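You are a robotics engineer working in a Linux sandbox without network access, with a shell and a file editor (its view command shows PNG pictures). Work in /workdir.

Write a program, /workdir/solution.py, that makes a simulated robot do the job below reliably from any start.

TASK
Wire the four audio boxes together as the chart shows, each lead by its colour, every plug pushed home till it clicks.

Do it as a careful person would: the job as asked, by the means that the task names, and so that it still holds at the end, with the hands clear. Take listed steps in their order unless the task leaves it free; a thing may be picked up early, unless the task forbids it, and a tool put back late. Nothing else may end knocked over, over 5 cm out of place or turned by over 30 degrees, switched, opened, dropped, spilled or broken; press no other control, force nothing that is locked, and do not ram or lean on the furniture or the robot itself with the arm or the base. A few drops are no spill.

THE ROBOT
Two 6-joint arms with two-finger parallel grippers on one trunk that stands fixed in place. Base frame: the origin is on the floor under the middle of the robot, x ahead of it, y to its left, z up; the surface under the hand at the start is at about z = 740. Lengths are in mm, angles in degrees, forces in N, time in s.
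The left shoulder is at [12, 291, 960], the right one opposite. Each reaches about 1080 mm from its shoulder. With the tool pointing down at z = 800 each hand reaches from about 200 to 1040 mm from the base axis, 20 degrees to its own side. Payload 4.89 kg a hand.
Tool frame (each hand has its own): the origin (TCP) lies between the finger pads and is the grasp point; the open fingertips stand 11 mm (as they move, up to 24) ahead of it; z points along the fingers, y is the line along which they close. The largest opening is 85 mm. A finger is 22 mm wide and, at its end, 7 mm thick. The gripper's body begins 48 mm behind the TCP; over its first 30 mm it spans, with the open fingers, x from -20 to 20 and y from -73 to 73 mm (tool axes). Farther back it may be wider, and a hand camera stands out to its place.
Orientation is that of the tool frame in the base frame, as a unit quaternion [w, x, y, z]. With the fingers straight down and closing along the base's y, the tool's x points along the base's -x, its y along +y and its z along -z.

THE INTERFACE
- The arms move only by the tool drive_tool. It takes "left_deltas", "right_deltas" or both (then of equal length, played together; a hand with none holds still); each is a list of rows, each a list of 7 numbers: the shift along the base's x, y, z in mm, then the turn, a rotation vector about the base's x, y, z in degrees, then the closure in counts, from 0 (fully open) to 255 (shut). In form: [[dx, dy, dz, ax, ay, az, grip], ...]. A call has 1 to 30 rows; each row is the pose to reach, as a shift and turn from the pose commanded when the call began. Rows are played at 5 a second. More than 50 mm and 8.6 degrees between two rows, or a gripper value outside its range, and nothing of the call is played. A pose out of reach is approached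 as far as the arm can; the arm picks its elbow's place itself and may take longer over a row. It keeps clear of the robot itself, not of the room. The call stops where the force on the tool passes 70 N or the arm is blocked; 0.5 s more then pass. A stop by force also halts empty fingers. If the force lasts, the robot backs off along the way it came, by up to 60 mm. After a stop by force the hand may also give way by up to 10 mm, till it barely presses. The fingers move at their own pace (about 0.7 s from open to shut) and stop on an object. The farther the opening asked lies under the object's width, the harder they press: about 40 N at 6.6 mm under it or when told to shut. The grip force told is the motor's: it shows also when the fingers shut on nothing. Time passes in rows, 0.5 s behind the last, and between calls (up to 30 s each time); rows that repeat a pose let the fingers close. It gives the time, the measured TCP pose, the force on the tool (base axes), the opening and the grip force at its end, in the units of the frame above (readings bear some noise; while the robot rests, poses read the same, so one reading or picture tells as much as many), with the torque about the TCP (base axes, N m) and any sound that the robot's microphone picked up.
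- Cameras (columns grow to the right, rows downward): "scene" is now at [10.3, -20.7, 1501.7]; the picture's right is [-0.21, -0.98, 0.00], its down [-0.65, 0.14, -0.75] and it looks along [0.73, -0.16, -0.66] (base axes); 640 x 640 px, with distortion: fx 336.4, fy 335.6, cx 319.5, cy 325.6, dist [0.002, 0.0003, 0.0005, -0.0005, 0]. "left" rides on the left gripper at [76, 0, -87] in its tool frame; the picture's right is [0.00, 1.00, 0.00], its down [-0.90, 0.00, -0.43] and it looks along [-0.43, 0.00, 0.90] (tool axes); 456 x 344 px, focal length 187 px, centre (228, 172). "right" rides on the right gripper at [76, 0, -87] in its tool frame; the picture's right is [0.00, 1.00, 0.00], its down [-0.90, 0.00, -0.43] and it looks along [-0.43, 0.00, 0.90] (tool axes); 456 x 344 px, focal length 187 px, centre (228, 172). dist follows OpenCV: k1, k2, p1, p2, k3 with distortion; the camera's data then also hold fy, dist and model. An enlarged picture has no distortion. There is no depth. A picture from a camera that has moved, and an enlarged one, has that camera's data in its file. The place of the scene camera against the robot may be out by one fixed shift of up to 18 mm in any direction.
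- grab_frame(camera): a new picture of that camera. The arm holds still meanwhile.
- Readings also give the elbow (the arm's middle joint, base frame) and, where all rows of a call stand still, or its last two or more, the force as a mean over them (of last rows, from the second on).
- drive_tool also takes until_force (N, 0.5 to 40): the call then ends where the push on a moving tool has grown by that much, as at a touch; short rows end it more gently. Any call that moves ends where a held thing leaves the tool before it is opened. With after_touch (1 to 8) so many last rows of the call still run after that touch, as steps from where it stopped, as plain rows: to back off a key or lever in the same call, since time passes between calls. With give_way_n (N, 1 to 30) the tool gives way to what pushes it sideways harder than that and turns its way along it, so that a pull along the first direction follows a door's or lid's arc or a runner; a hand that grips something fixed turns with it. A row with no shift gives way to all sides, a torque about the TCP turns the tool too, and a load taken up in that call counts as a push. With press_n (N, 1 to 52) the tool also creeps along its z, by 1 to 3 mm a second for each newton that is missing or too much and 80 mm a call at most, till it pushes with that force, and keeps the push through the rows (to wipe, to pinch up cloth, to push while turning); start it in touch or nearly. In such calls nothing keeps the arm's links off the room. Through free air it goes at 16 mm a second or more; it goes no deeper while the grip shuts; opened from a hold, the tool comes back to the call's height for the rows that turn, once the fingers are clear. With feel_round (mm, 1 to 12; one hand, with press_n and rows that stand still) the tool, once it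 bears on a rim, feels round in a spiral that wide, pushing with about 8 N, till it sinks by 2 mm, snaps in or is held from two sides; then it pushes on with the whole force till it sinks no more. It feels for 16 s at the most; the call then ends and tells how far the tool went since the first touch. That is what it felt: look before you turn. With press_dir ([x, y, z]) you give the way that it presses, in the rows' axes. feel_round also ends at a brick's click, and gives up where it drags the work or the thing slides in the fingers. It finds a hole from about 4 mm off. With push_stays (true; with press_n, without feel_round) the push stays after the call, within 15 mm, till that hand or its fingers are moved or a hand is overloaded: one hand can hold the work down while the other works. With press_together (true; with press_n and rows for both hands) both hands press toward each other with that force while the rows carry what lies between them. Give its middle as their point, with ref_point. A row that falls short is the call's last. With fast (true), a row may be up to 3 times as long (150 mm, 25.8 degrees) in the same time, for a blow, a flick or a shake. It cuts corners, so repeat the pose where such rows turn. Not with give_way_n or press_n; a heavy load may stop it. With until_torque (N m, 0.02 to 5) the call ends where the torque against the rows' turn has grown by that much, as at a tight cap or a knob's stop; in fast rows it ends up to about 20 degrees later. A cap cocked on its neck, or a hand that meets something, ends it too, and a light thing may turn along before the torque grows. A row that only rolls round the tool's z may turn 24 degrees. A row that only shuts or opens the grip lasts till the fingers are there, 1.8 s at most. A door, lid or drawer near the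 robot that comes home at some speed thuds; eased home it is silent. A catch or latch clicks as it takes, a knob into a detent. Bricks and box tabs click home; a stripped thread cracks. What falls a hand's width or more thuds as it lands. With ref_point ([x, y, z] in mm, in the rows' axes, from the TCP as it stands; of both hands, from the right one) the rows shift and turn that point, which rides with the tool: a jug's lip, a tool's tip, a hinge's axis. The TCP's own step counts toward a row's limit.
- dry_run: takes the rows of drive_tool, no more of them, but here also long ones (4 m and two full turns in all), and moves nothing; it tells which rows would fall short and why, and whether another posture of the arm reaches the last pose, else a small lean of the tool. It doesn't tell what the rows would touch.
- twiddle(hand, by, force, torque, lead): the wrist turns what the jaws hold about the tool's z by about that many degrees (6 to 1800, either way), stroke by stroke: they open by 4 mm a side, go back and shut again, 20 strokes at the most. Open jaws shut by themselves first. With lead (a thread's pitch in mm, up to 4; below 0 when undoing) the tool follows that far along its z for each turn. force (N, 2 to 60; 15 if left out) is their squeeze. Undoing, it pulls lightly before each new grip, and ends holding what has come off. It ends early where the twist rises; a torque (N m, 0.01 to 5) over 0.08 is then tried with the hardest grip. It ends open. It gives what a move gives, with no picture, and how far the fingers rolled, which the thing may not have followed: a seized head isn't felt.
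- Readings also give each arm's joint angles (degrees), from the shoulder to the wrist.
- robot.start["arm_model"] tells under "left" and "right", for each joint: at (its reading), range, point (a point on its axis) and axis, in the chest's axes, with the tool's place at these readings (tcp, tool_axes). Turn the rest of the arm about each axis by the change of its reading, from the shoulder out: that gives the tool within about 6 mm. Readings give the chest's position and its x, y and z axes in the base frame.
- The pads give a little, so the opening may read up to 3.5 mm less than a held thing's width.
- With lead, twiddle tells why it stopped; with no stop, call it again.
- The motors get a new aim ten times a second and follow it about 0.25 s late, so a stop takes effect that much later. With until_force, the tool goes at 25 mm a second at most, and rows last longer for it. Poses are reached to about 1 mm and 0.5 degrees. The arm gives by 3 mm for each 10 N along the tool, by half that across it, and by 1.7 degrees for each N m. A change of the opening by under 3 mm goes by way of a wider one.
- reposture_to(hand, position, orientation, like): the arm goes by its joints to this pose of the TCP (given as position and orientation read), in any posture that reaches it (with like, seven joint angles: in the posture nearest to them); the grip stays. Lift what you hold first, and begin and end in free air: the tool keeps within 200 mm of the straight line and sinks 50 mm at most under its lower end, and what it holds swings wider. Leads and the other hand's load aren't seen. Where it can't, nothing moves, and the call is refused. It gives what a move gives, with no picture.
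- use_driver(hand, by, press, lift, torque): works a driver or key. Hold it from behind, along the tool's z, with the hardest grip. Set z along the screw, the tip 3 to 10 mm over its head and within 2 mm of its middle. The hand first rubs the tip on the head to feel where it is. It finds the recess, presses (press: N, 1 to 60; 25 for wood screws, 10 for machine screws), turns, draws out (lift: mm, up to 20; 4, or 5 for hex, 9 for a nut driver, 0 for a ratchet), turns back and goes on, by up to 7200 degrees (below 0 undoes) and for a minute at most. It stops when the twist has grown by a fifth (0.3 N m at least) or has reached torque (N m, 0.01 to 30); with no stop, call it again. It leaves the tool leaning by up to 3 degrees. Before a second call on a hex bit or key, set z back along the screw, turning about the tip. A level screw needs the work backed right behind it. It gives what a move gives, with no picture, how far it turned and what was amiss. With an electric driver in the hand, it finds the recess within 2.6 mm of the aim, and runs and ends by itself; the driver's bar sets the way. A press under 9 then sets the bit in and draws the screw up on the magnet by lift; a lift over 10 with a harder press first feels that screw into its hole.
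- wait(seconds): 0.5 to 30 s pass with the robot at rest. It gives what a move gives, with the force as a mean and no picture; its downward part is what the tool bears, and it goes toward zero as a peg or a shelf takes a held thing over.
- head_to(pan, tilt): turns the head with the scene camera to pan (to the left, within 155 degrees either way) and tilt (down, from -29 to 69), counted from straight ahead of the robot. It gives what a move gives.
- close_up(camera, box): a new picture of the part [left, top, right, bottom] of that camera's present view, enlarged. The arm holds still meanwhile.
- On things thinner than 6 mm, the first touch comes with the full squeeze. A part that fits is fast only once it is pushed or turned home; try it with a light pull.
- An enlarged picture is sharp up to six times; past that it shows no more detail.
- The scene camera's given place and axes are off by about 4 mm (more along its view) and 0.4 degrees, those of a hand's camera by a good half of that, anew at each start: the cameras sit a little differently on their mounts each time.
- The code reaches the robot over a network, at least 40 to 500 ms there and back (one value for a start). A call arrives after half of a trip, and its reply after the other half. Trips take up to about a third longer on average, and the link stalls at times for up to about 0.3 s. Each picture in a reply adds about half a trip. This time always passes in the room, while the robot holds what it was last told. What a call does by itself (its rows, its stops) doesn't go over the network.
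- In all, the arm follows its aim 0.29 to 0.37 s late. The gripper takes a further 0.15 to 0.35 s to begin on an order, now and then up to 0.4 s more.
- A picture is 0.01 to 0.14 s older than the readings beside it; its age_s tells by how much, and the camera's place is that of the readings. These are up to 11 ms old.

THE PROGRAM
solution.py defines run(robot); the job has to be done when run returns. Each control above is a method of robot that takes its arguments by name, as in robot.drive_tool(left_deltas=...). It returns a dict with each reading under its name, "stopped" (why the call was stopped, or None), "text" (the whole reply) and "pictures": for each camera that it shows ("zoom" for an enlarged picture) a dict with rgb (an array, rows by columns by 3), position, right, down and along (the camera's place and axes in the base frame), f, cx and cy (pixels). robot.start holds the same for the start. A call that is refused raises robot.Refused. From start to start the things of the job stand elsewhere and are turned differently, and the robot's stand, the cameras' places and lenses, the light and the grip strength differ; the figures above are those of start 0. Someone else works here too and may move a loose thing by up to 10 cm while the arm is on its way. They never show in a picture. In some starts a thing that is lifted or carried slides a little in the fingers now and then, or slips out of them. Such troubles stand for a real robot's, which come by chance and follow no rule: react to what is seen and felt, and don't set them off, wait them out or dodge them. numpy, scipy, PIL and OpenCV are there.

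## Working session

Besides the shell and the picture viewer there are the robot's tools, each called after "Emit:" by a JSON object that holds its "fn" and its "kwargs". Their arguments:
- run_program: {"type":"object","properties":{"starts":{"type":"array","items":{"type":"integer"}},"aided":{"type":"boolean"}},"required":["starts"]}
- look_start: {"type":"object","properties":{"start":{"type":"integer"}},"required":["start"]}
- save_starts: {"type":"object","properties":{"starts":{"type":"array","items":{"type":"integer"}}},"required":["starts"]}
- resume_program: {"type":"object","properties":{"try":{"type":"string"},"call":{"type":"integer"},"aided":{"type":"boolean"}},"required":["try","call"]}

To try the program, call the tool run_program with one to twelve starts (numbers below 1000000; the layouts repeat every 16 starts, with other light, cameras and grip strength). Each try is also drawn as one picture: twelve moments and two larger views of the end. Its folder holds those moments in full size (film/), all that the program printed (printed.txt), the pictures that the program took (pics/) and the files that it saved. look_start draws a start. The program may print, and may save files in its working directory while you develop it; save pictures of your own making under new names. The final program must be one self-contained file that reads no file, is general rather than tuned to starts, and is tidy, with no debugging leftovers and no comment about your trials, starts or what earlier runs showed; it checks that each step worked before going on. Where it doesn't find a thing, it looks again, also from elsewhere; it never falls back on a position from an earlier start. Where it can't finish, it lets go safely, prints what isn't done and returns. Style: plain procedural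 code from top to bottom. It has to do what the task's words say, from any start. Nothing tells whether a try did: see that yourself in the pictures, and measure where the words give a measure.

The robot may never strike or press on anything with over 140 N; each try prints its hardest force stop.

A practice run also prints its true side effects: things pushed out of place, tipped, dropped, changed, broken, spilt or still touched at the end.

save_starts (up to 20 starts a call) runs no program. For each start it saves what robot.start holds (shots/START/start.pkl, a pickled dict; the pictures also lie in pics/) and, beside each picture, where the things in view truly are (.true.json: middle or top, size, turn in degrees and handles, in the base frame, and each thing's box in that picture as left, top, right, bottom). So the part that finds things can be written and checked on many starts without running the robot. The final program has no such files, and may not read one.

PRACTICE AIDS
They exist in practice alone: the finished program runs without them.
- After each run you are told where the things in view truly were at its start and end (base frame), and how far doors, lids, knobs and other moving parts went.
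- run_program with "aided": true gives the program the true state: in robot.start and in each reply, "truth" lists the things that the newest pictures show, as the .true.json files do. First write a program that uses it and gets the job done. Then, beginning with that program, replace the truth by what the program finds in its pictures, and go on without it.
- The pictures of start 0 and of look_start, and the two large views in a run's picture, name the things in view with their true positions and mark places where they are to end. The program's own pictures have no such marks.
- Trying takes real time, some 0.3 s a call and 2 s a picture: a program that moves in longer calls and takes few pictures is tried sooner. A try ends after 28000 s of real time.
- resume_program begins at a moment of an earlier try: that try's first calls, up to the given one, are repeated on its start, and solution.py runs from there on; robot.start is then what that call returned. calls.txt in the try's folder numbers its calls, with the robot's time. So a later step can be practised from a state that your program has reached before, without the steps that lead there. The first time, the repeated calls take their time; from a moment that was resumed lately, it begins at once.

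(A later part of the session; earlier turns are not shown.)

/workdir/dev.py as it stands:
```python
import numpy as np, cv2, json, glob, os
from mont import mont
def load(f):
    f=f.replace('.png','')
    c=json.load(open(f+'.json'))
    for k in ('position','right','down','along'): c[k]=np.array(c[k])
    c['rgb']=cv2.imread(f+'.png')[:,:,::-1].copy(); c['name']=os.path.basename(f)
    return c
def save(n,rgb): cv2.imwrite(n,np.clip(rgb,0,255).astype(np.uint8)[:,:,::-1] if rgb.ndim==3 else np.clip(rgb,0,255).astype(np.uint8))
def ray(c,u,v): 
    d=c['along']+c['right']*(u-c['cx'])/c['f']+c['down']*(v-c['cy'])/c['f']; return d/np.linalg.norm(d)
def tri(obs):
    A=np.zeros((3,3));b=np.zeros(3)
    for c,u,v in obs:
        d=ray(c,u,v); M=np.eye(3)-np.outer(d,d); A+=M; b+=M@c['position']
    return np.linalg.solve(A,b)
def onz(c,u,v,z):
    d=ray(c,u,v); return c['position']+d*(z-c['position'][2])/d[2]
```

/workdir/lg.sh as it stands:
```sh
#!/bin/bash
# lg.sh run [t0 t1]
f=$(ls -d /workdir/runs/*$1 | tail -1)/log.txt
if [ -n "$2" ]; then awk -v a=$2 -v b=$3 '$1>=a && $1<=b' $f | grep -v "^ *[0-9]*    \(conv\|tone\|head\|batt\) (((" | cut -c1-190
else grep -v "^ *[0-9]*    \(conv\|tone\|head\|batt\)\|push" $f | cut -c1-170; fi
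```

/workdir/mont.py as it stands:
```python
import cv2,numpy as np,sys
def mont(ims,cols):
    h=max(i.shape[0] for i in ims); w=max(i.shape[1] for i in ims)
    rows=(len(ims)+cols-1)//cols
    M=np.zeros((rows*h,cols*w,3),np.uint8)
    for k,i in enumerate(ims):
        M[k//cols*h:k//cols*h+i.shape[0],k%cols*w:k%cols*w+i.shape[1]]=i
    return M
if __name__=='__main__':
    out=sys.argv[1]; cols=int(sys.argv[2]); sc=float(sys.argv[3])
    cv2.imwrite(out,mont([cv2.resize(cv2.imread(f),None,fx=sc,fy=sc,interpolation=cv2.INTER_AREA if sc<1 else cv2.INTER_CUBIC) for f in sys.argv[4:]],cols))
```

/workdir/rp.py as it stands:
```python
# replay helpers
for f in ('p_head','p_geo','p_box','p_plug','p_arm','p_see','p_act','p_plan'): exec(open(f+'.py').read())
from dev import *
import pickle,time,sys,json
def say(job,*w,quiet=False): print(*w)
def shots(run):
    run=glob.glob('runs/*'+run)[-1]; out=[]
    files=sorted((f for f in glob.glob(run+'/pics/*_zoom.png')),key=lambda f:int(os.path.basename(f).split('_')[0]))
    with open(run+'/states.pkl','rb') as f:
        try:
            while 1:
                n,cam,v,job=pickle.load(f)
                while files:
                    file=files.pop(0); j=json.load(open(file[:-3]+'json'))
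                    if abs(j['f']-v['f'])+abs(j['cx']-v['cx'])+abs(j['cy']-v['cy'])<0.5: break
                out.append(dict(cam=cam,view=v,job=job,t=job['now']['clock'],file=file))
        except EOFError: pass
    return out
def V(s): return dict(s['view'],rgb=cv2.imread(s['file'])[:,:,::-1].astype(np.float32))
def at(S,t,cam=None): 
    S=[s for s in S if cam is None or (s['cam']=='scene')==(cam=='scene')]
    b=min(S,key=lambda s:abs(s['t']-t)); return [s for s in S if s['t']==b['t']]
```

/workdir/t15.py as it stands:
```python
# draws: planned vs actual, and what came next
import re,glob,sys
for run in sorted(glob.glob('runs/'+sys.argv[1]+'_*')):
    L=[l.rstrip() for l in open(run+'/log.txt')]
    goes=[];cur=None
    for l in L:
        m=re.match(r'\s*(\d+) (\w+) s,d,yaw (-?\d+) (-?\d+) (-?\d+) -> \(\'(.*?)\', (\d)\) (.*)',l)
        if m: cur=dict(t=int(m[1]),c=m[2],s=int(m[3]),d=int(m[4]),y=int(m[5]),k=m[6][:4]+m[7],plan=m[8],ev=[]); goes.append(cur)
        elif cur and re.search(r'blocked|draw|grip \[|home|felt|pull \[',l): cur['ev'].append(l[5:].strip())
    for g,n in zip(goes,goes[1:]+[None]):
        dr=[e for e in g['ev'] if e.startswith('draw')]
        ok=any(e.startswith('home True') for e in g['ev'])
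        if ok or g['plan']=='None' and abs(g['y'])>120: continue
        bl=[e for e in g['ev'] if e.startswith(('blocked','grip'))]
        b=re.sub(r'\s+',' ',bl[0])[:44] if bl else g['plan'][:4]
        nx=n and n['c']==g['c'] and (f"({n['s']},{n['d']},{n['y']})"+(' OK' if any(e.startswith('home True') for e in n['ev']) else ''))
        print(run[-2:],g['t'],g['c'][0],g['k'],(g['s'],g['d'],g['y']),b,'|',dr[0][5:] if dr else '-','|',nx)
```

```bash
cd /workdir && mkdir -p v8 && cp p_*.py v8/ && python t15.py 031 | cut -c1-200 | head -60; for s in $(seq 108 119); do grep -h troubles runs/031_start$s/log.txt; done
```

```text
08 323 w tone2 (93, 106, -9) blocked False 21 46 | cord 0 42 63 teth 0 to 82 58 short -0.3 w 3.0 | (77,60,-9) OK
09 729 y tone4 (203, 136, 51) grip [17, -5, 16, 2] False w 16.2 | - | (210,121,61)
09 763 y batt0 (210, 121, 61) blocked True 31 45 | cord 0 50 63 teth 0 to 186 95 short -0.2 w 3.1 | (190,93,65) OK
10 546 y batt0 (243, 73, -40) grip [11, -3, 16, 2] True w 4.9 | - | (260,70,-54)
10 583 y batt0 (260, 70, -54) blocked True 11 30 | cord 0 27 51 teth 0 to 189 109 short -0.2 w 3.2 | (193,110,-51) OK
11 838 w conv0 (-148, 68, 25) blocked False 449 20 | cord 0 179 63 teth 1 to -118 51 short 1.7 w 1.5 | (-126,46,27) OK
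12 451 w head0 (157, 86, -35) blocked False 35 42 | relief 0 20 27 teth 0 to 188 109 short 0.9 w 6.8 | (197,115,-58) OK
13 552 w tone0 (-56, 47, 20) blocked False 109 -8 | - | (-57,44,18) OK
13 672 r tone1 (22, 111, -77) blocked False 25 45 | pin 24 101 33 teth 0 to 18 194 short -0.2 w 6.4 | (14,181,-92) OK
13 780 r head1 (-35, 141, -87) blocked False 19 61 | pin 0 39 33 teth 0 to -52 176 short -0.3 w 6.2 | (-47,171,-101) OK
13 881 r head1 (8, 45, -31) blocked False 590 -7 | - | (33,45,-35)
13 940 r head1 (33, 45, -35) blocked False 68 -3 | cord 0 148 99 teth 0 to 39 49 short 0.2 w 2.3 | (39,88,-31) OK
13 1042 w tone2 (42, 47, 29) blocked False 58 -4 | cord 0 187 75 teth 0 to 57 57 short 1.6 w 1.5 | (64,67,28)
13 1078 w tone2 (64, 67, 28) blocked False 304 9 | relief 0 117 26 teth 0 to 85 103 short 3.9 w 0.0 | (57,66,35)
13 1123 w tone2 (57, 66, 35) blocked False 90 0 | - | (56,64,35)
13 1185 w tone2 (56, 64, 35) grip [0, 0, 24, 0] True w 13.0 | - | (75,79,37)
13 1242 w tone2 (75, 79, 37) blocked True 7 35 | - | (77,83,35)
13 1302 w tone2 (77, 83, 35) blocked False 273 49 | relief 0 60 27 teth 0 to 60 124 short -0.4 w 6.5 | (60,168,81) OK
13 1402 r tone3 (-8, 70, 121) blocked False 364 -4 | cord 0 347 51 teth 0 to 58 40 short -0.3 w 0.0 | (-9,70,119)
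13 1451 r tone3 (-9, 70, 119) blocked False 385 -5 | cord 0 485 39 teth 0 to 67 59 short 3.9 w 0.1 | (-10,69,123)
13 1499 r tone3 (-10, 69, 123) blocked False 350 -1 | cord 0 573 62 teth 0 to 6 124 short 0.7 w 0.2 | (-13,68,141)
13 1548 r tone3 (-13, 68, 141) blocked False 72 -1 | pin 24 472 33 teth 0 to -119 56 short 3.7 w 1.7 | (-17,69,149)
13 1602 r tone3 (-17, 69, 149) grip [40, 2, 18, 2] False w 18.8 | - | (-21,65,143)
13 1632 r tone3 (-21, 65, 143) blocked True 101 -6 | pin 24 932 33 teth 2 to -98 52 short 1.7 w 1.9 | (-19,66,139)
13 1684 r tone3 (-19, 66, 139) blocked False 105 -5 | pin 24 1213 33 teth 2 to -98 53 short 1.6 w 3.4 | (-26,75,165)
13 1744 r tone3 (-26, 75, 165) blocked False 105 -2 | pin 24 439 33 teth 0 to 72 41 short 5.6 w 29.2 | (-26,73,165)
13 1792 r tone3 (-26, 73, 165) grip [52, 2, 18, 0] False w 18.9 | - | (-22,73,165)
13 1831 r tone3 (-22, 73, 165) blocked True 42 -1 | pin 24 582 33 teth 1 to 75 37 short 1.3 w 2.5 | (-24,69,171)
13 1885 r tone3 (-24, 69, 171) blocked False 95 -6 | pin 24 745 33 teth 2 to 46 32 short 2.3 w 3.2 | (-32,65,171)
13 1936 r tone3 (-32, 65, 171) blocked False 61 -2 | pin 0 884 33 teth 1 to 4 91 short 2.3 w 3.1 | (-27,69,-179)
13 1988 r tone3 (-27, 69, -179) blocked False 213 -4 | pin 0 1129 33 teth 1 to 5 85 short 1.4 w 3.3 | (-27,67,-173)
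13 2034 r tone3 (-27, 67, -173) blocked False 188 -1 | pin 0 984 33 teth 2 to -13 35 short 2.2 w 2.4 | (-25,64,-179)
13 2077 r tone3 (-25, 64, -179) blocked False 268 -4 | pin 24 1006 33 teth 1 to 54 58 short 1.5 w 2.9 | (-27,61,-169)
13 2125 r tone3 (-27, 61, -169) blocked False 268 -4 | pin 24 1222 33 teth 1 to 54 58 short 2.2 w 2.8 | None
14 327 w head0 (170, 50, -25) grip [7, 2, 20, 2] True w 12.6 | - | (169,51,-23) OK
15 616 w tone0 (-43, 59, -33) blocked False 362 4 | - | (-41,51,-41) OK
15 799 y tone4 (193, 55, -49) blocked False 59 3 | cord 0 408 39 teth 1 to 215 81 short 0.2 w 3.9 | (198,59,-49) OK
15 899 y batt0 (238, 101, -39) blocked False 28 38 | relief 0 13 27 teth 0 to 201 143 short 0.3 w 0.3 | (232,110,-56) OK
16 543 w head0 (182, 37, -19) blocked False 63 -4 | - | (199,28,-44) OK
16 772 r tone1 (-163, 21, 33) blocked False 129 -8 | cord 0 113 51 teth 0 to -136 15 short -0.3 w 3.1 | (-122,19,27) OK
17 582 w conv0 (-33, 85, -31) blocked False 92 24 | cord 0 179 39 teth 1 to -78 63 short -0.1 w 3.2 | (-19,92,-43) OK
17 695 w conv0 (-83, 41, -22) blocked False 59 -4 | relief 0 47 26 teth 0 to -102 39 short -0.3 w 6.9 | (-125,44,-2) OK
17 810 w tone2 (92, 102, -13) blocked False 103 33 | cord 0 100 51 teth 0 to 44 161 short 0.2 w 2.9 | (5,155,25) OK
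19 520 r tone3 (-10, 34, 41) blocked False 435 -13 | - | (-11,34,45) OK
19 930 w conv0 (-143, 113, 50) blocked False 414 41 | cord 0 73 98 teth 0 to -183 95 short 0.0 w 2.8 | (-224,141,75) OK
 853 troubles [0, 0, 0, 0, 1, 0, 0, 0, 0, 0, 0, 0]
 946 troubles [0, 0, 0, 0, 0, 0, 0, 0, 1, 1, 0, 0]
 794 troubles [0, 0, 0, 0, 0, 0, 0, 0, 0, 2, 0, 0]
 955 troubles [1, 0, 0, 0, 0, 0, 0, 0, 0, 0, 0, 0]
 784 troubles [0, 0, 0, 0, 0, 1, 0, 0, 0, 0, 0, 0]
2173 troubles [0, 1, 0, 1, 6, 0, 16, 3, 0, 0, 0, 0]
 784 troubles [0, 0, 0, 0, 0, 1, 0, 0, 0, 0, 0, 0]
1014 troubles [0, 1, 0, 0, 0, 0, 0, 0, 1, 1, 0, 0]
 870 troubles [0, 0, 0, 1, 0, 1, 0, 0, 0, 0, 0, 0]
 981 troubles [2, 0, 0, 0, 1, 0, 0, 0, 0, 0, 0, 0]
 906 troubles [0, 0, 0, 0, 0, 0, 0, 0, 0, 0, 0, 0]
1053 troubles [1, 0, 0, 0, 0, 0, 1, 0, 0, 0, 0, 0]
```

```bash
cd /workdir && ./lg.sh 031_start113 | grep -v gap | grep -v push | cut -c1-170 | sed -n '20,260p'
```

```text
  34   calview 30 40 170 head [0.8 1.  0.7]
  36   calview 10 22 200 tone [0.7 0.9 1.  1.  0.7]
  36   calview 10 22 200 head [1. 1. 1.]
  39   calview -10 58 170 tone [0.  0.3 0.7 1.  0.5]
  39   calview -10 58 170 head [0.8 1.  0.8]
  42   calview -30 40 170 tone [0.  0.  0.6 0.9 0.7]
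  42   calview -30 40 170 head [1. 1. 1.]
  42 cal left [-0.05 -0.27 -0.03 -0.89 -1.41 -1.25] 765.7 {'head': ([ 664.6, -345.9,  -45.1]), 'tone': ([ 798.9, -211.2,  -44.9])} 0.1 9 [0.05 0.15]
  47 survey 0 [('r', 2.0), ('r', 2.0), ('r', 2.0), ('r', 2.0), ('w', 2.0), ('w', 2.0), ('w', 2.0), ('w', 2.0), ('y', 1.9), ('y', 1.9), ('y', 1.9), ('y', 1.9)]
  47 order [5, 4, 3, 1, 0, 2] 5.8 [0. 0.]
  47 yellow s,d,yaw 288 72 9 -> ('headphone amp', 2) ['right', 22, 0, 407, 7]
  60   look [ 1.  -0.8 -2.6] z 3.4 dyaw -1 tilt 4 sc 2.05 fit 0.82
  68   grip [0, 0, 22, 0] True w 11.3
  78   box (([-0.7,  0.2, -0.1]), ([1. , 0.6, 0.3]))
  78   held [-0.3 -0.4  1. ] [-0. -0. -1.] 1.0 1
  82   in 2.2 [-1.0, 1.8, -0.7]
  87   home True [ 2.1 -0.1 -0.2] 15
 100 survey 1 [('r', 2.0), ('r', 2.0), ('r', 2.0), ('r', 2.0), ('w', 2.0), ('w', 2.0), ('w', 2.0), ('w', 2.0), ('y', 2.0), ('y', 1.9), ('y', 1.9)]
 100   ends [(6, 2.0), (51, 1.9), (51, 1.9), (6, 2.0), (44, 0.6), (19, 0.7)]
 100 yellow s,d,yaw 331 63 -17 -> ('battery', 1) ['right', 22, 0, 335, 7]
 110   look [ 0.5 -2.  -2.3] z 3.7 dyaw -1 tilt 6 sc 2.05 fit 0.9
 115    stop: row 8 (right hand): the force on the tool changed by as much as was asked; the  {'until_force': 5}
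 115    touch [ 0.9  0.5 -1.5]
 118   grip [0, 0, 22, 0] True w 11.3
 127   box (([-1.1, -0. , -0. ]), ([0.7, 0.3]))
 127   held [ 0.1 -0.5  1.1] [-0. -0. -0.] 1.0 1
 131   in 2.3 [-1.2, 0.3, -3.0]
 135   home True [ 2.2 -1.1  0.3] 15
 149 survey 2 [('r', 2.0), ('r', 2.0), ('r', 2.0), ('r', 2.0), ('w', 2.0), ('w', 2.0), ('w', 2.0), ('w', 2.0), ('y', 1.9), ('y', 1.9)]
 149 order [4, 3, 1, 0, 2] 6.4 [0.3 0.1]
 149 yellow s,d,yaw 175 60 -5 -> ('battery', 0) ['right', 22, 0, 460, 7]
 163   look [ 0.2 -1.1 -1.4] z 4.6 dyaw -3 tilt 4 sc 2.04 fit 0.98
 171   grip [0, 0, 22, 0] True w 11.1
 184   box (([-0.8, -0. , -0. ]), ([0.3, 0. ]))
 184   held [-0.1 -0.6  1.3] [-0. -0. -1.] 1.0 1
 188   in 1.6 [1.0, 2.0, 2.2]
 193   home True [ 1.6 -0.8 -0.8] 12
 206 survey 3 [('r', 2.0), ('r', 2.0), ('r', 2.0), ('r', 2.0), ('w', 2.0), ('w', 2.0), ('w', 2.0), ('w', 2.0), ('y', 1.9)]
 206   ends [(6, 1.9), (6, 1.9), (42, 0.7)]
 206 yellow s,d,yaw 127 43 15 -> ('tone control', 4) ['right', 22, 0, 546, 7]
 214   look [-0.3  0.1 -1. ] z 5.0 dyaw -1 tilt 4 sc 2.03 fit 0.9
 222   grip [0, 0, 22, 0] True w 11.1
 232   box (([-0.5,  0.4, -0.1]), ([0. , 0. , 1. , 0.6, 0.3]))
 232   held [-0.5 -0.1  1.2] [-0.  1. -1.] 1.0 1
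 236   in 2.4 [-1.2, 3.3, -0.6]
 241   home True [ 1.7 -0.3  0.4] 9
 255 survey 4 [('r', 2.0), ('r', 2.0), ('r', 2.0), ('r', 2.0), ('w', 2.0), ('w', 2.0), ('w', 2.0), ('w', 2.0)]
 255 order [2, 3, 1, 0] 6.2 [0.5 2.1]
 255 white s,d,yaw 97 136 31 -> ('tone control', 2) ['right', 22, 0, 612, 7]
 269   look [-2.1  0.  -0.3] z 6.7 dyaw 1 tilt 4 sc 2.05 fit 0.92
 277   grip [0, 0, 24, 0] True w 13.0
 289   box (([-0.4,  0.5,  0. ]), ([0.6, 0.3, 0.7, 0.3, 0. ]))
 289   held [ 0.6 -0.5  0.6] [-0.  0. -0.] 1.0 1
 296   in 19.1 [-3.6, 6.1, -1.2]
 301   home True [ 0.6 -0.   0.2] 14
 315 survey 5 [('r', 2.0), ('r', 2.0), ('r', 2.0), ('w', 2.0), ('w', 2.0), ('w', 2.0)]
 315   ends [(31, 2.0), (2, 2.0), (34, 2.0), (2, 2.0), (43, 0.6), (39, 0.9)]
 315 white s,d,yaw 153 97 -52 -> ('headphone amp', 0) ['right', 22, 0, 552, 7]
 326   look [-1.7  0.6 -0.4] z 6.6 dyaw 2 tilt 1 sc 2.05 fit 0.96
 334   grip [0, 0, 24, 0] True w 13.6
 343   box (([-0.5,  0.2,  0.6]), ([0.7, 0.2, 0. ]))
 343   held [ 0.4 -0.6 -0.1] [1. 1. 2.] 1.0 1
 349   in 18.5 [-6.0, 4.2, -0.1]
 360    stop: row 2 (right hand): it sank and bears again, or is held from two sides; the com {'press_n': 15, 'feel_round': 5, 'press_dir': [0.718513559248453, -0.6955129
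 360   felt [32.7  1.  -0.2] True clock: 360.5
left_position: [481.8, 381.1, 1100.5]
left_orientation: [0.001, 0.0, 1.0, 0.001]
left_force: [0.2, 0.5, 0.0]
left_mean force: [0.08, -0.04, 0.13]
left_wrist_torque: [-0.01, -0.04, -0.01]
left_grip_width: 23.6
left_finger_force: 0.0
left_joint angles: [-13.1, -12.1, 0.0, 107.0, 94.9, 90.1, -13.1]
left_elbow: [-26.0, 392.9, 1375.8]
right_position: [673.1, -303.8, 787.2]
right_orientatio
 362   home True [ 2.7  1.  -0.3] 6
 376 survey 6 [('r', 2.0), ('r', 2.0), ('r', 2.0), ('w', 2.0), ('w', 2.0), ('r', 1.9)]
 376 order [1, 0, 3] 6.5 [2.2 1. ]
 376 red s,d,yaw -194 93 1 -> ('tone control', 1) ['left', 29, 0, 745, 7]
 387   look [ 1.6  2.3 -2.1] z 4.9 dyaw -2 tilt 2 sc 2.05 fit 0.86
 395   grip [0, 0, 24, 0] True w 12.7
 408   box (([0.6, 1.3, 0. ]), ([0.5, 0.7, 0. , 1. , 0.5]))
 408   held [-0.2  0.5 -0.1] [-0. -1. -0.] 1.0 1
 415   in 18.3 [-4.4, 5.9, 0.4]
 419   home True [ 0.  -0.2  0.8] 16
 434 survey 7 [('r', 2.0), ('w', 2.0), ('r', 2.0), ('r', 1.9), ('w', 1.8)]
 434   ends [(49, 2.0), (3, 2.0), (51, 1.9), (3, 2.0), (42, 0.7), (45, 0.4)]
 434 red s,d,yaw -218 91 60 -> ('converter', 1) ['right', 29, 0, 753, 7]
 446   look [-0.5 -0.8 -1.8] z 5.2 dyaw 0 tilt 3 sc 2.05 fit 0.88
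 454   grip [0, 0, 24, 0] True w 12.9
 463   box (([-0.7,  0.9, -0.4]), ([0.4, 0.6]))
 463   held [ 0.2 -0.5  0.9] [-0.  1. -0.] 1.0 1
 469   in 18.8 [-7.1, 2.5, -1.2]
 476   home True [2.4 0.8 0.2] 15
 492 survey 8 [('r', 2.0), ('w', 2.0), ('r', 1.9), ('w', 1.8)]
 492 order [0, 3] 6.5 [2.8 4. ]
 492 white s,d,yaw -90 109 41 -> ('converter', 0) ['right', 22, 10, 758, 7]
 503   look [ 1.3  0.2 -1.1] z 5.9 dyaw -1 tilt 4 sc 2.05 fit 0.98
 512   grip [0, 0, 24, 0] True w 13.3
 524   box (([-1. ,  1.2, -1.7]), ([0.7, 0.1]))
 524   held [ 0.1 -0.7  0.8] [-0. -0. -0.] 1.0 1
 530   in 18.6 [-7.5, 4.4, 0.0]
 536   home True [1.1 0.2 0.2] 18
 552 survey 9 [('r', 1.9), ('r', 1.8), ('w', 1.4)]
 552   ends [(14, 1.4), (14, 1.4), (14, 1.3), (30, 0.9)]
 552 white s,d,yaw -56 47 20 -> ('tone control', 0) ['right', 15, 0, 692, -11]
 562   look [ 4.7 -1.8 -0.8] z 6.2 dyaw -3 tilt 3 sc 2.0 fit 1.0
 562   blocked False 109 -8
 564   best pull cord 234
 564   blockers [((3.5), ('tone control', 1))]
 564   spot 2.5 33 100
 577 seated ('tone control', 1) right 22 0 [ 3.   0.1 -0.3] 1.69 0.62
 589    out 40.6 [-0.1, 0.7, -0.5]
 616 survey 8 [('r', 2.0), ('w', 2.0), ('r', 1.9), ('r', 1.8)]
 616   ends [(11, 2.0), (11, 2.0), (50, 0.8), (50, 0.7)]
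 616 white s,d,yaw -57 44 18 -> ('tone control', 0) ['right', 22, 0, 681, 7]
 625   look [ 1.4 -0.5 -0.7] z 6.3 dyaw -1 tilt 3 sc 2.04 fit 1.0
 633   grip [0, 0, 24, 0] True w 12.9
 645   box (([-0.2,  0.5,  0.4]), ([0.6, 0. , 0.1, 0.4, 0. ]))
 645   held [ 0.5 -0.4  0.8] [-0.  0. -0.] 1.0 1
 651   in 18.5 [-5.5, 0.9, -0.9]
 657   home True [1.1 0.4 0.4] 16
 672 survey 9 [('r', 2.0), ('r', 1.8), ('r', 1.5)]
 672   ends [(6, 2.0), (19, 1.8), (26, 1.5), (6, 2.0), (19, 1.8), (29, 1.2)]
 672 red s,d,yaw 22 111 -77 -> ('tone control', 1) ['right', 22, 0, 718, 7]
 686   look [-8.4  0.5  0.9] z 7.9 dyaw 10 tilt -6 sc 2.05 fit 0.84
 686   blocked False 25 45
 689   best pull pin 101
 707   draw pin 24 101 33 teth 0 to 18 194 short -0.2 w 6.4
 721 survey 9 [('r', 2.0), ('r', 1.8), ('r', 1.8)]
 721   ends [(5, 2.0), (12, 1.8), (11, 1.8), (5, 2.0), (12, 1.8), (11, 1.8)]
 721 red s,d,yaw 14 181 -92 -> ('tone control', 1) ['right', 22, 0, 722, 7]
 733   look [-0.1  0.9 -3.4] z 3.6 dyaw -1 tilt 3 sc 2.05 fit 0.8
 741   grip [0, 0, 24, 0] True w 13.1
 753   box (([-0.3,  0.6,  0.5]), ([0. , 0.9, 0. , 0.4, 0.4]))
 753   held [-0.6 -0.4  0.6] [-0. -0. -0.] 1.0 1
 759   in 19.1 [-4.3, 6.7, 0.7]
 764   home True [ 0.5 -0.3  0.7] 17
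 780 survey 10 [('r', 1.9), ('r', 1.8)]
 780 order [3] 5.0 [4.8 3.9]
 780 red s,d,yaw -35 141 -87 -> ('headphone amp', 1) ['right', 15, 0, 734, 6]
 791   look [ 0.2  0.6 -0.6] z 6.4 dyaw 1 tilt 1 sc 1.98 fit 0.8
 791   blocked False 19 61
 794   best pull pin 39
 803    stop: row 7 (right hand): the force on the tool changed by as much as was asked; the  {'until_force': 5}
 803    touch [-1.1 -0.1 -0.1]
 809   draw pin 0 39 33 teth 0 to -52 176 short -0.3 w 6.2
 824 survey 10 [('r', 2.0), ('r', 2.0)]
 824 order [3] 2.6 [2.  2.5]
 824 red s,d,yaw -47 171 -101 -> ('tone control', 3) ['right', 15, 0, 742, 6]
 835   look [-0.6  1.1 -2. ] z 5.0 dyaw 0 tilt -3 sc 2.05 fit 0.66
 840    stop: row 7 (right hand): the force on the tool changed by as much as was asked; the  {'until_force': 5}
 840    touch [-1.8 -0.9  2.9]
 843   grip [1, 0, 20, 0] True w 13.7
 855   box (([ 0. ,  0.4, -0.5]), ([0.2, 0. , 0. , 0.7, 0. ]))
 855   held [-0.1 -0.7  0.6] [-1. -2. -3.] 0.96 1
 862   in 18.5 [-2.8, 6.5, -1.0]
 867   home True [ 1.4 -0.1 -0. ] 16
 881 survey 11 [('r', 1.7)]
 881   ends [(6, 1.7), (6, 1.7)]
 881 red s,d,yaw 8 45 -31 -> ('headphone amp', 1) ['right', 22, 0, 659, -13]
 891   look [-1.5  3.9 -0.4] z 6.6 dyaw 17 tilt -5 sc 1.77 fit 0.74
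 891   blocked False 590 -7
 893   best pull cord 284
 893   blockers [((5.3), ('tone control', 2))]
 893   spot 1.3 16 145
 907 seated ('tone control', 2) right 22 0 [ 3.3 -0.9  0.2] 1.85 0.5
 919    out 40.4 [0.2, -1.2, 0.2]
 922    stop: row 4 (right hand): the force on the tool changed by as much as was asked; the  {'until_force': 3.5}
 940 survey 10 [('r', 1.9), ('w', 1.9)]
 940   ends [(4, 1.9), (4, 1.9)]
 940 red s,d,yaw 33 45 -35 -> ('headphone amp', 1) ['right', 35, 0, 665, -7]
 949   look [ 0.  -1.4  0. ] z 7.0 dyaw -6 tilt 0 sc 1.6 fit 0.0
 949   blocked False 68 -3
 952   best pull cord 148
 952   blockers [((0.8), ('tone control', 4))]
 966   draw cord 0 148 99 teth 0 to 39 49 short 0.2 w 2.3
 980 survey 10 [('r', 2.0), ('w', 1.8)]
 980   ends [(2, 2.0), (3, 2.0), (42, 1.0), (45, 0.6)]
 980 red s,d,yaw 39 88 -31 -> ('headphone amp', 1) ['right', 22, 0, 618, 7]
 989   look [-1.6 -1.7 -2.6] z 4.4 dyaw -8 tilt 7 sc 2.05 fit 0.78
 997   grip [0, 0, 24, 0] True w 12.7
1015   box (([-0.2,  0.2, -0. ]), ([0. , 0.6, 0. ]))
1015   held [ 0.4 -0.5 -0.9] [-3.  0. -9.] 1.0 1
1022   in 18.5 [0.9, 8.1, -1.9]
1027   home True [1.2 0.3 0. ] 16
1042 survey 11 [('w', 1.9)]
1042   ends [(3, 1.9), (4, 1.9), (14, 1.1), (44, 0.6)]
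1042 white s,d,yaw 42 47 29 -> ('tone control', 2) ['right', 29, 0, 603, -7]
1050   look [ 0.8 -0.5 -0.2] z 6.8 dyaw -2 tilt 3 sc 1.92 fit 0.88
1050   blocked False 58 -4
1052   best pull cord 187
1064   draw cord 0 187 75 teth 0 to 57 57 short 1.6 w 1.5
1078 survey 11 [('w', 1.7)]
1078   ends [(6, 1.7), (6, 1.7), (14, 1.0), (40, 0.4)]
1078 white s,d,yaw 64 67 28 -> ('tone control', 2) ['right', 35, 0, 597, 4]
1086   look [-2.5  0.7 -0. ] z 7.0 dyaw 2 tilt 2 sc 1.94 fit 0.88
1086   blocked False 304 9
1089   best pull relief 117
1096    stop: row 6 (right hand): the force on the tool changed by as much as was asked; the  {'until_force': 5}
1096    touch [-0.2 -0.   5.4]
1096    wider 5.3
1102    stop: row 7 (right hand): the force on the tool changed by as much as was asked; the  {'until_force': 5}
1102    touch [-2.3  0.3  3.6]
1110   draw relief 0 117 26 teth 0 to 85 103 short 3.9 w 0.0
1123 survey 11 [('w', 1.8)]
1123   ends [(5, 1.8), (5, 1.8), (15, 0.9), (13, 1.1)]
1123 white s,d,yaw 57 66 35 -> ('tone control', 2) ['right', 35, 0, 597, -2]
1133   look [ 2.  -0.9  0.4] z 7.4 dyaw 1 tilt 1 sc 1.61 fit 0.82
1133   blocked False 90 0
1135   best pull cord 208
1135   blockers [((3.3), ('tone control', 3)), ((3.5), ('tone control', 4))]
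1135   spot 0.8 200 115
1150 seated ('tone control', 4) right 22 0 [ 3.4 -0.6  0.1] 1.79 0.52
1160    out 20.5 [0.0, -0.5, -0.5]
1172    stop: row 5 (right hand): the force on the tool changed by as much as was asked; the  {'until_force': 4}
1185 survey 10 [('y', 2.0), ('w', 1.8)]
1185   ends [(6, 1.8), (6, 1.8), (16, 0.9), (44, 0.6)]
1185 white s,d,yaw 56 64 35 -> ('tone control', 2) ['right', 22, 0, 613, 7]
1194   look [ 1.3 -0.5  0. ] z 7.0 dyaw 1 tilt -1 sc 2.02 fit 0.84
1202   grip [0, 0, 24, 0] True w 13.0
1206    stop: row 6 (right hand): the force on the tool changed by as much as was asked; the  {'until_force': 3.5}
1207    pull [2.4, -0.5, 0.4]
1212    stop: row 10 (right hand): the force on the tool changed by as much as was asked; the {'until_force': 3.5}
1216    stop: row 5 (right hand): the force on the tool changed by as much as was asked; the  {'until_force': 3.5}
1217    pull [1.8, -0.7, 0.6]
1221    stop: row 10 (right hand): the force on the tool changed by as much as was asked; the {'until_force': 3.5}
1229    stop: row 5 (right hand): the force on the tool changed by as much as was asked; the  {'until_force': 2.5}
1230    pull [-0.3, -1.2, -0.1]
1242 survey 10 [('y', 1.9), ('w', 1.7)]
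1242   ends [(8, 1.7), (8, 1.6), (12, 1.3), (39, 0.5)]
1242 white s,d,yaw 75 79 37 -> ('tone control', 2) ['right', 22, 0, 613, 7]
1251   look [-3.7  1.   0.6] z 7.6 dyaw -1 tilt 3 sc 2.04 fit 0.92
1251   blocked True 7 35
1253   best pull cord 28
1253   blockers [((1.0), ('tone control', 3))]
1253   spot 0.9 0 145
1266 seated ('tone control', 3) right 22 0 [ 3.3  0.2 -0.3] 1.81 0.48
1278    out 42.2 [-0.4, -1.0, 0.0]
1283    stop: row 9 (right hand): the force on the tool changed by as much as was asked; the  {'until_force': 3.5}
```

```bash
cd /workdir && ./lg.sh 031_start113 1278 1460 | grep -v gap | grep -v push | cut -c1-170; cat ph.py pics.py
```

```text
1278    out 42.2 [-0.4, -1.0, 0.0]
1283    stop: row 9 (right hand): the force on the tool changed by as much as was asked; the  {'until_force': 3.5}
1288    stop: row 20 (right hand): the force on the tool changed by as much as was asked; the {'until_force': 4}
1302    tone (([-0. ,  0.1, -0. ]), ([0.1, 0.1, 1. , 1. , 1. ]))
1302    head (([ 0.1, -0. , -0. ]), ([0.1, 0.2, 0.6]))
1302    conv (([-0.2,  0. ,  0. ]), ([0.2, 0.5]))
1302    batt (([ 0., -0.,  0.]), ([0.6, 0.6]))
1302 survey 9 [('y', 1.9), ('w', 1.9), ('r', 1.5)]
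1302   ends [(5, 1.9), (5, 1.9), (44, 0.7), (47, 0.4)]
1302 white s,d,yaw 77 83 35 -> ('tone control', 2) ['right', 22, 0, 613, 7]
1313   look [ 0.8 -0.6  0.5] z 7.5 dyaw 1 tilt 3 sc 1.95 fit 0.96
1313   blocked False 273 49
1316   best pull relief 60
1316   blockers []
1331   draw relief 0 60 27 teth 0 to 60 124 short -0.4 w 6.5
1344    tone (([-0.1,  0.1,  0. ]), ([0.2, 0.1, 1. , 1. , 1. ]))
1344    head (([0., 0., 0.]), ([0.1, 0.2, 0.6]))
1344    conv (([-0. , -0.1,  0. ]), ([0.2, 0.5]))
1344    batt (([-0., -0., -0.]), ([0.6, 0.6]))
1344 survey 9 [('w', 2.0), ('y', 1.9), ('r', 1.6)]
1344   ends [(3, 2.0), (3, 2.0), (42, 0.9), (47, 0.5)]
1344 white s,d,yaw 60 168 81 -> ('tone control', 2) ['right', 22, 0, 613, 7]
1356   look [-1.1 -1.6 -0. ] z 7.0 dyaw 1 tilt 4 sc 2.05 fit 0.98
1364   grip [0, 0, 24, 0] True w 13.1
1376   box (([-0.4,  0.5,  0.2]), ([0. , 0. , 0.7, 0.2, 0.5]))
1376   held [-0.  -0.5  0.6] [-0.  1. -1.] 1.0 1
1382   in 18.2 [-1.5, 5.7, 2.4]
1388   home True [ 1.2 -0.2  0.5] 14
1402    tone (([ 0.7, -0.9, -0.2]), ([0.2, 0.1, 0.1, 1. , 1. ]))
1402    head (([ 0., -0., -0.]), ([0.1, 0.2, 0.6]))
1402    conv (([ 0.2,  0.1, -0. ]), ([0.2, 0.5]))
1402    batt (([ 0.1, -0. ,  0. ]), ([0.6, 0.6]))
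1402 survey 10 [('y', 2.0), ('r', 1.6)]
1402   ends [(14, 1.6), (37, 0.8), (38, 0.6), (40, 0.3)]
1402 red s,d,yaw -8 70 121 -> ('tone control', 3) ['right', 15, 0, 612, -6]
1415   look [ 3.5  0.2 -2.9] z 4.1 dyaw 4 tilt -13 sc 1.73 fit 0.52
1415   blocked False 364 -4
1420   best pull cord 347
1420   blockers []
1435   draw cord 0 347 51 teth 0 to 58 40 short -0.3 w 0.0
1438    pull [-2.4, 0.4, 1.5]
1451    tone (([ 0.1,  0. , -0. ]), ([0.2, 0.1, 0.1, 1. , 1. ]))
1451    head (([-0.1,  0. , -0. ]), ([0.1, 0.2, 0.6]))
1451    conv (([-0.1, -0. ,  0. ]), ([0.2, 0.5]))
1451    batt (([-0.1,  0. , -0. ]), ([0.6, 0.6]))
1451 survey 10 [('y', 2.0), ('r', 1.6)]
1451   ends [(14, 1.6), (36, 0.8), (40, 0.4), (38, 0.9)]
1451 red s,d,yaw -9 70 119 -> ('tone control', 3) ['right', 15, 0, 611, -6]
# ph.py run t[s|h][k] ... : chosen pictures; s2 = third scene picture of that survey
import sys,re
from rp import *
from mont import mont
S=shots(sys.argv[1]); ims=[]
for a in sys.argv[2:]:
    m=re.match(r'(\d+)([sh])(\d*)',a); L=at(S,int(m[1]),'scene' if m[2]=='s' else 'hand'); s=L[min(int(m[3] or 0),len(L)-1)]
    im=cv2.imread(s['file'])
    if m[2]=='s': im=im[80:563]
    im=cv2.resize(im,(456,344),interpolation=cv2.INTER_AREA); cv2.putText(im,f"{sys.argv[1][-2:]} t={s['t']:.0f}",(4,16),0,.6,(255,0,255),2); ims.append(im)
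cv2.imwrite('v/a.png',mont(ims,3 if len(ims) in(3,5,6,9) else 4))
import sys,re,glob,os,cv2,numpy as np
from mont import mont
# pics.py run t0 t1 [cols] [scale] [filter]
run=glob.glob('runs/*'+sys.argv[1])[-1]; t0,t1=float(sys.argv[2]),float(sys.argv[3])
cols=int(sys.argv[4]) if len(sys.argv)>4 else 4; sc=float(sys.argv[5]) if len(sys.argv)>5 else 1
ts=[float(l.split()[1]) for l in open(run+'/calls.txt') if 'close_up' in l or 'grab_frame' in l]
ns=[int(os.path.basename(f).split('_')[0]) for f in glob.glob(run+'/pics/*.png')]
T=dict(zip(sorted(n for n in ns if n),ts))
ims=[]
for f in sorted(glob.glob(run+'/pics/*.png')):
    n=int(os.path.basename(f).split('_')[0])
    if t0<=T.get(n,-1)<=t1:
        im=cv2.imread(f)
        if len(sys.argv)>6 and (sys.argv[6]=='s')!=(im.shape[0]==640): continue
        k=456*sc/im.shape[1]; im=cv2.resize(im,None,fx=k,fy=k,interpolation=cv2.INTER_AREA)
        cv2.putText(im,f'{n} t={T[n]:.0f}',(4,16),0,.55,(255,0,255),2); ims.append(im)
print(len(ims)); cv2.imwrite('v/a.png',mont(ims[:24],cols))
```

```bash
cd /workdir && python ph.py 031_start113 492s1 552s1 616s1 672s1 780s1 881s1 940s1 1042s1 1185s1 1302s1 1402s1 2125s1
```

```text
(no output)
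```

View /workdir/v/a.png

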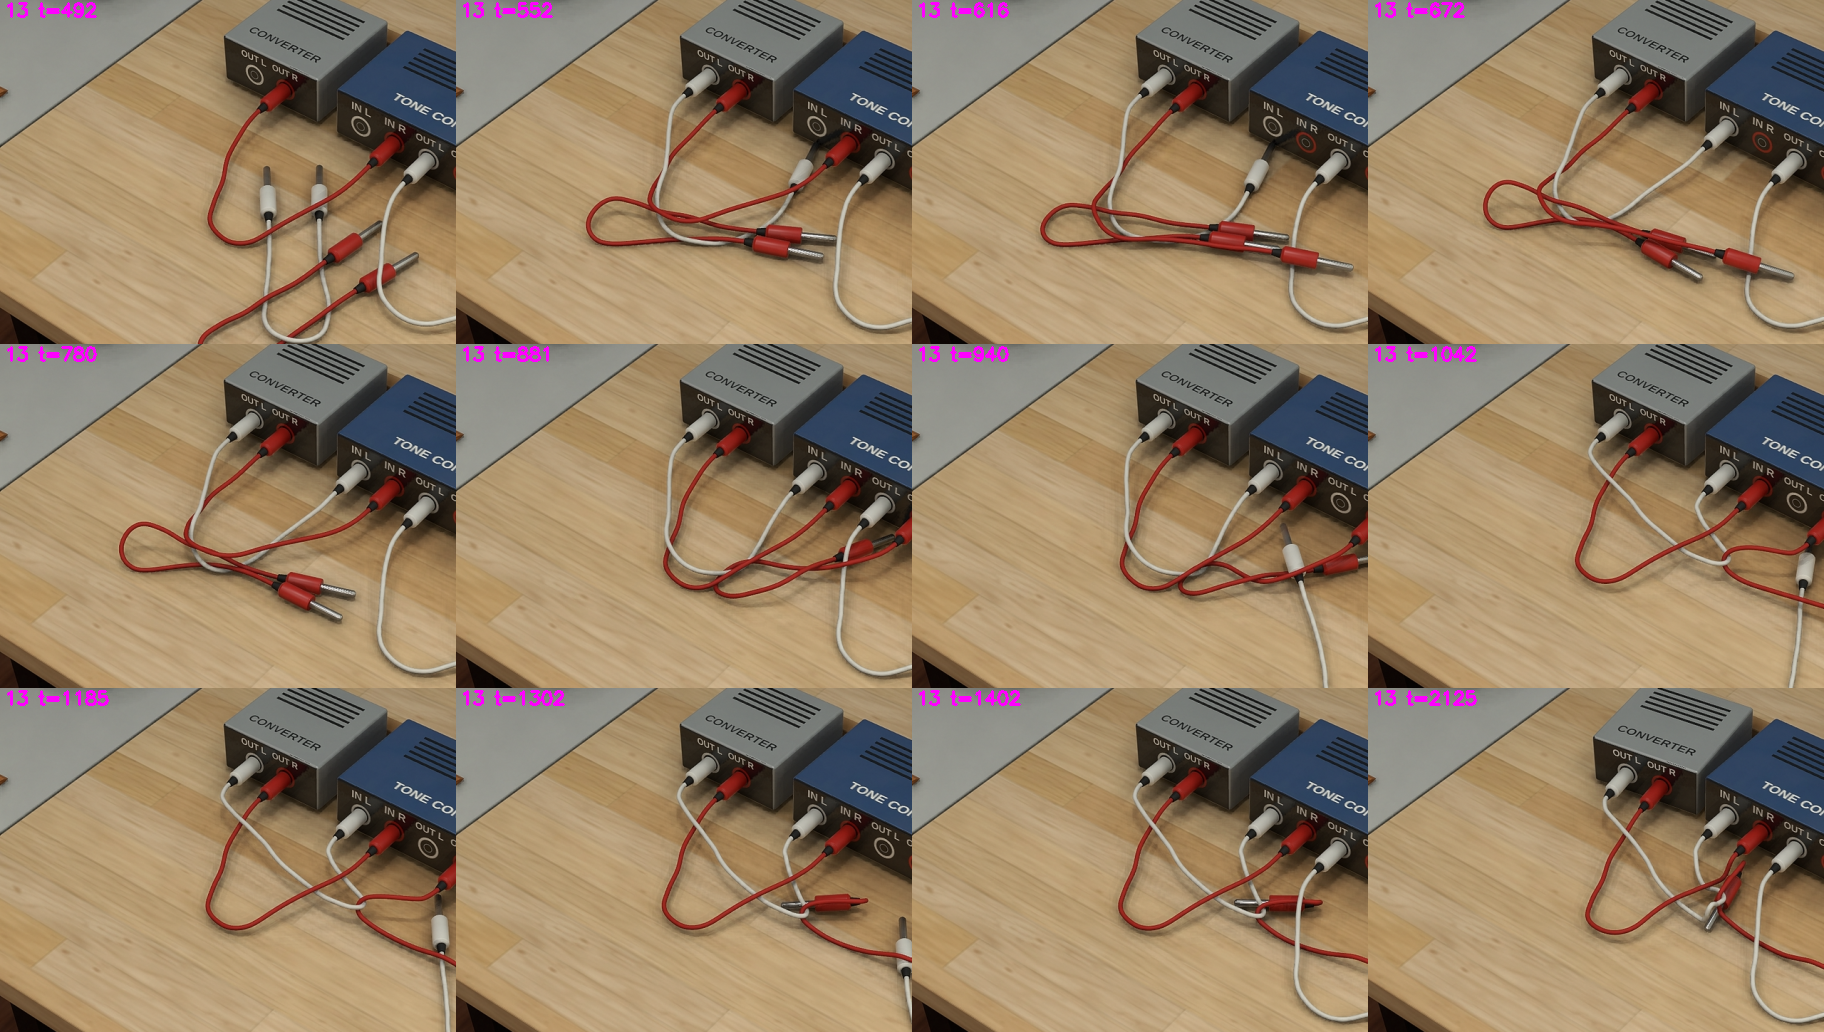

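```bash
cd /workdir && cat rp.py | head -60; cat > t31.py <<'E'
import sys,cv2,numpy as np
from rp import *
from mont import mont
S=shots(sys.argv[1]); ims=[]
for t in map(int,sys.argv[2:]):
    L=at(S,t,'scene'); im=cv2.imread(L[0]['file'])
    im=cv2.resize(im[140:520,40:520],None,fx=1.9,fy=1.9,interpolation=cv2.INTER_CUBIC); cv2.putText(im,str(t),(4,20),0,.7,(255,0,255),2); ims.append(im)
cv2.imwrite('v/a.png',mont(ims,2))
E
python t31.py 031_start113 47 376 492 552
```

```text
# replay helpers
for f in ('p_head','p_geo','p_box','p_plug','p_arm','p_see','p_act','p_plan'): exec(open(f+'.py').read())
from dev import *
import pickle,time,sys,json
def say(job,*w,quiet=False): print(*w)
def shots(run):
    run=glob.glob('runs/*'+run)[-1]; out=[]
    files=sorted((f for f in glob.glob(run+'/pics/*_zoom.png')),key=lambda f:int(os.path.basename(f).split('_')[0]))
    with open(run+'/states.pkl','rb') as f:
        try:
            while 1:
                n,cam,v,job=pickle.load(f)
                while files:
                    file=files.pop(0); j=json.load(open(file[:-3]+'json'))
                    if abs(j['f']-v['f'])+abs(j['cx']-v['cx'])+abs(j['cy']-v['cy'])<0.5: break
                out.append(dict(cam=cam,view=v,job=job,t=job['now']['clock'],file=file))
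        except EOFError: pass
    return out
def V(s): return dict(s['view'],rgb=cv2.imread(s['file'])[:,:,::-1].astype(np.float32))
def at(S,t,cam=None): 
    S=[s for s in S if cam is None or (s['cam']=='scene')==(cam=='scene')]
    b=min(S,key=lambda s:abs(s['t']-t)); return [s for s in S if s['t']==b['t']]
```

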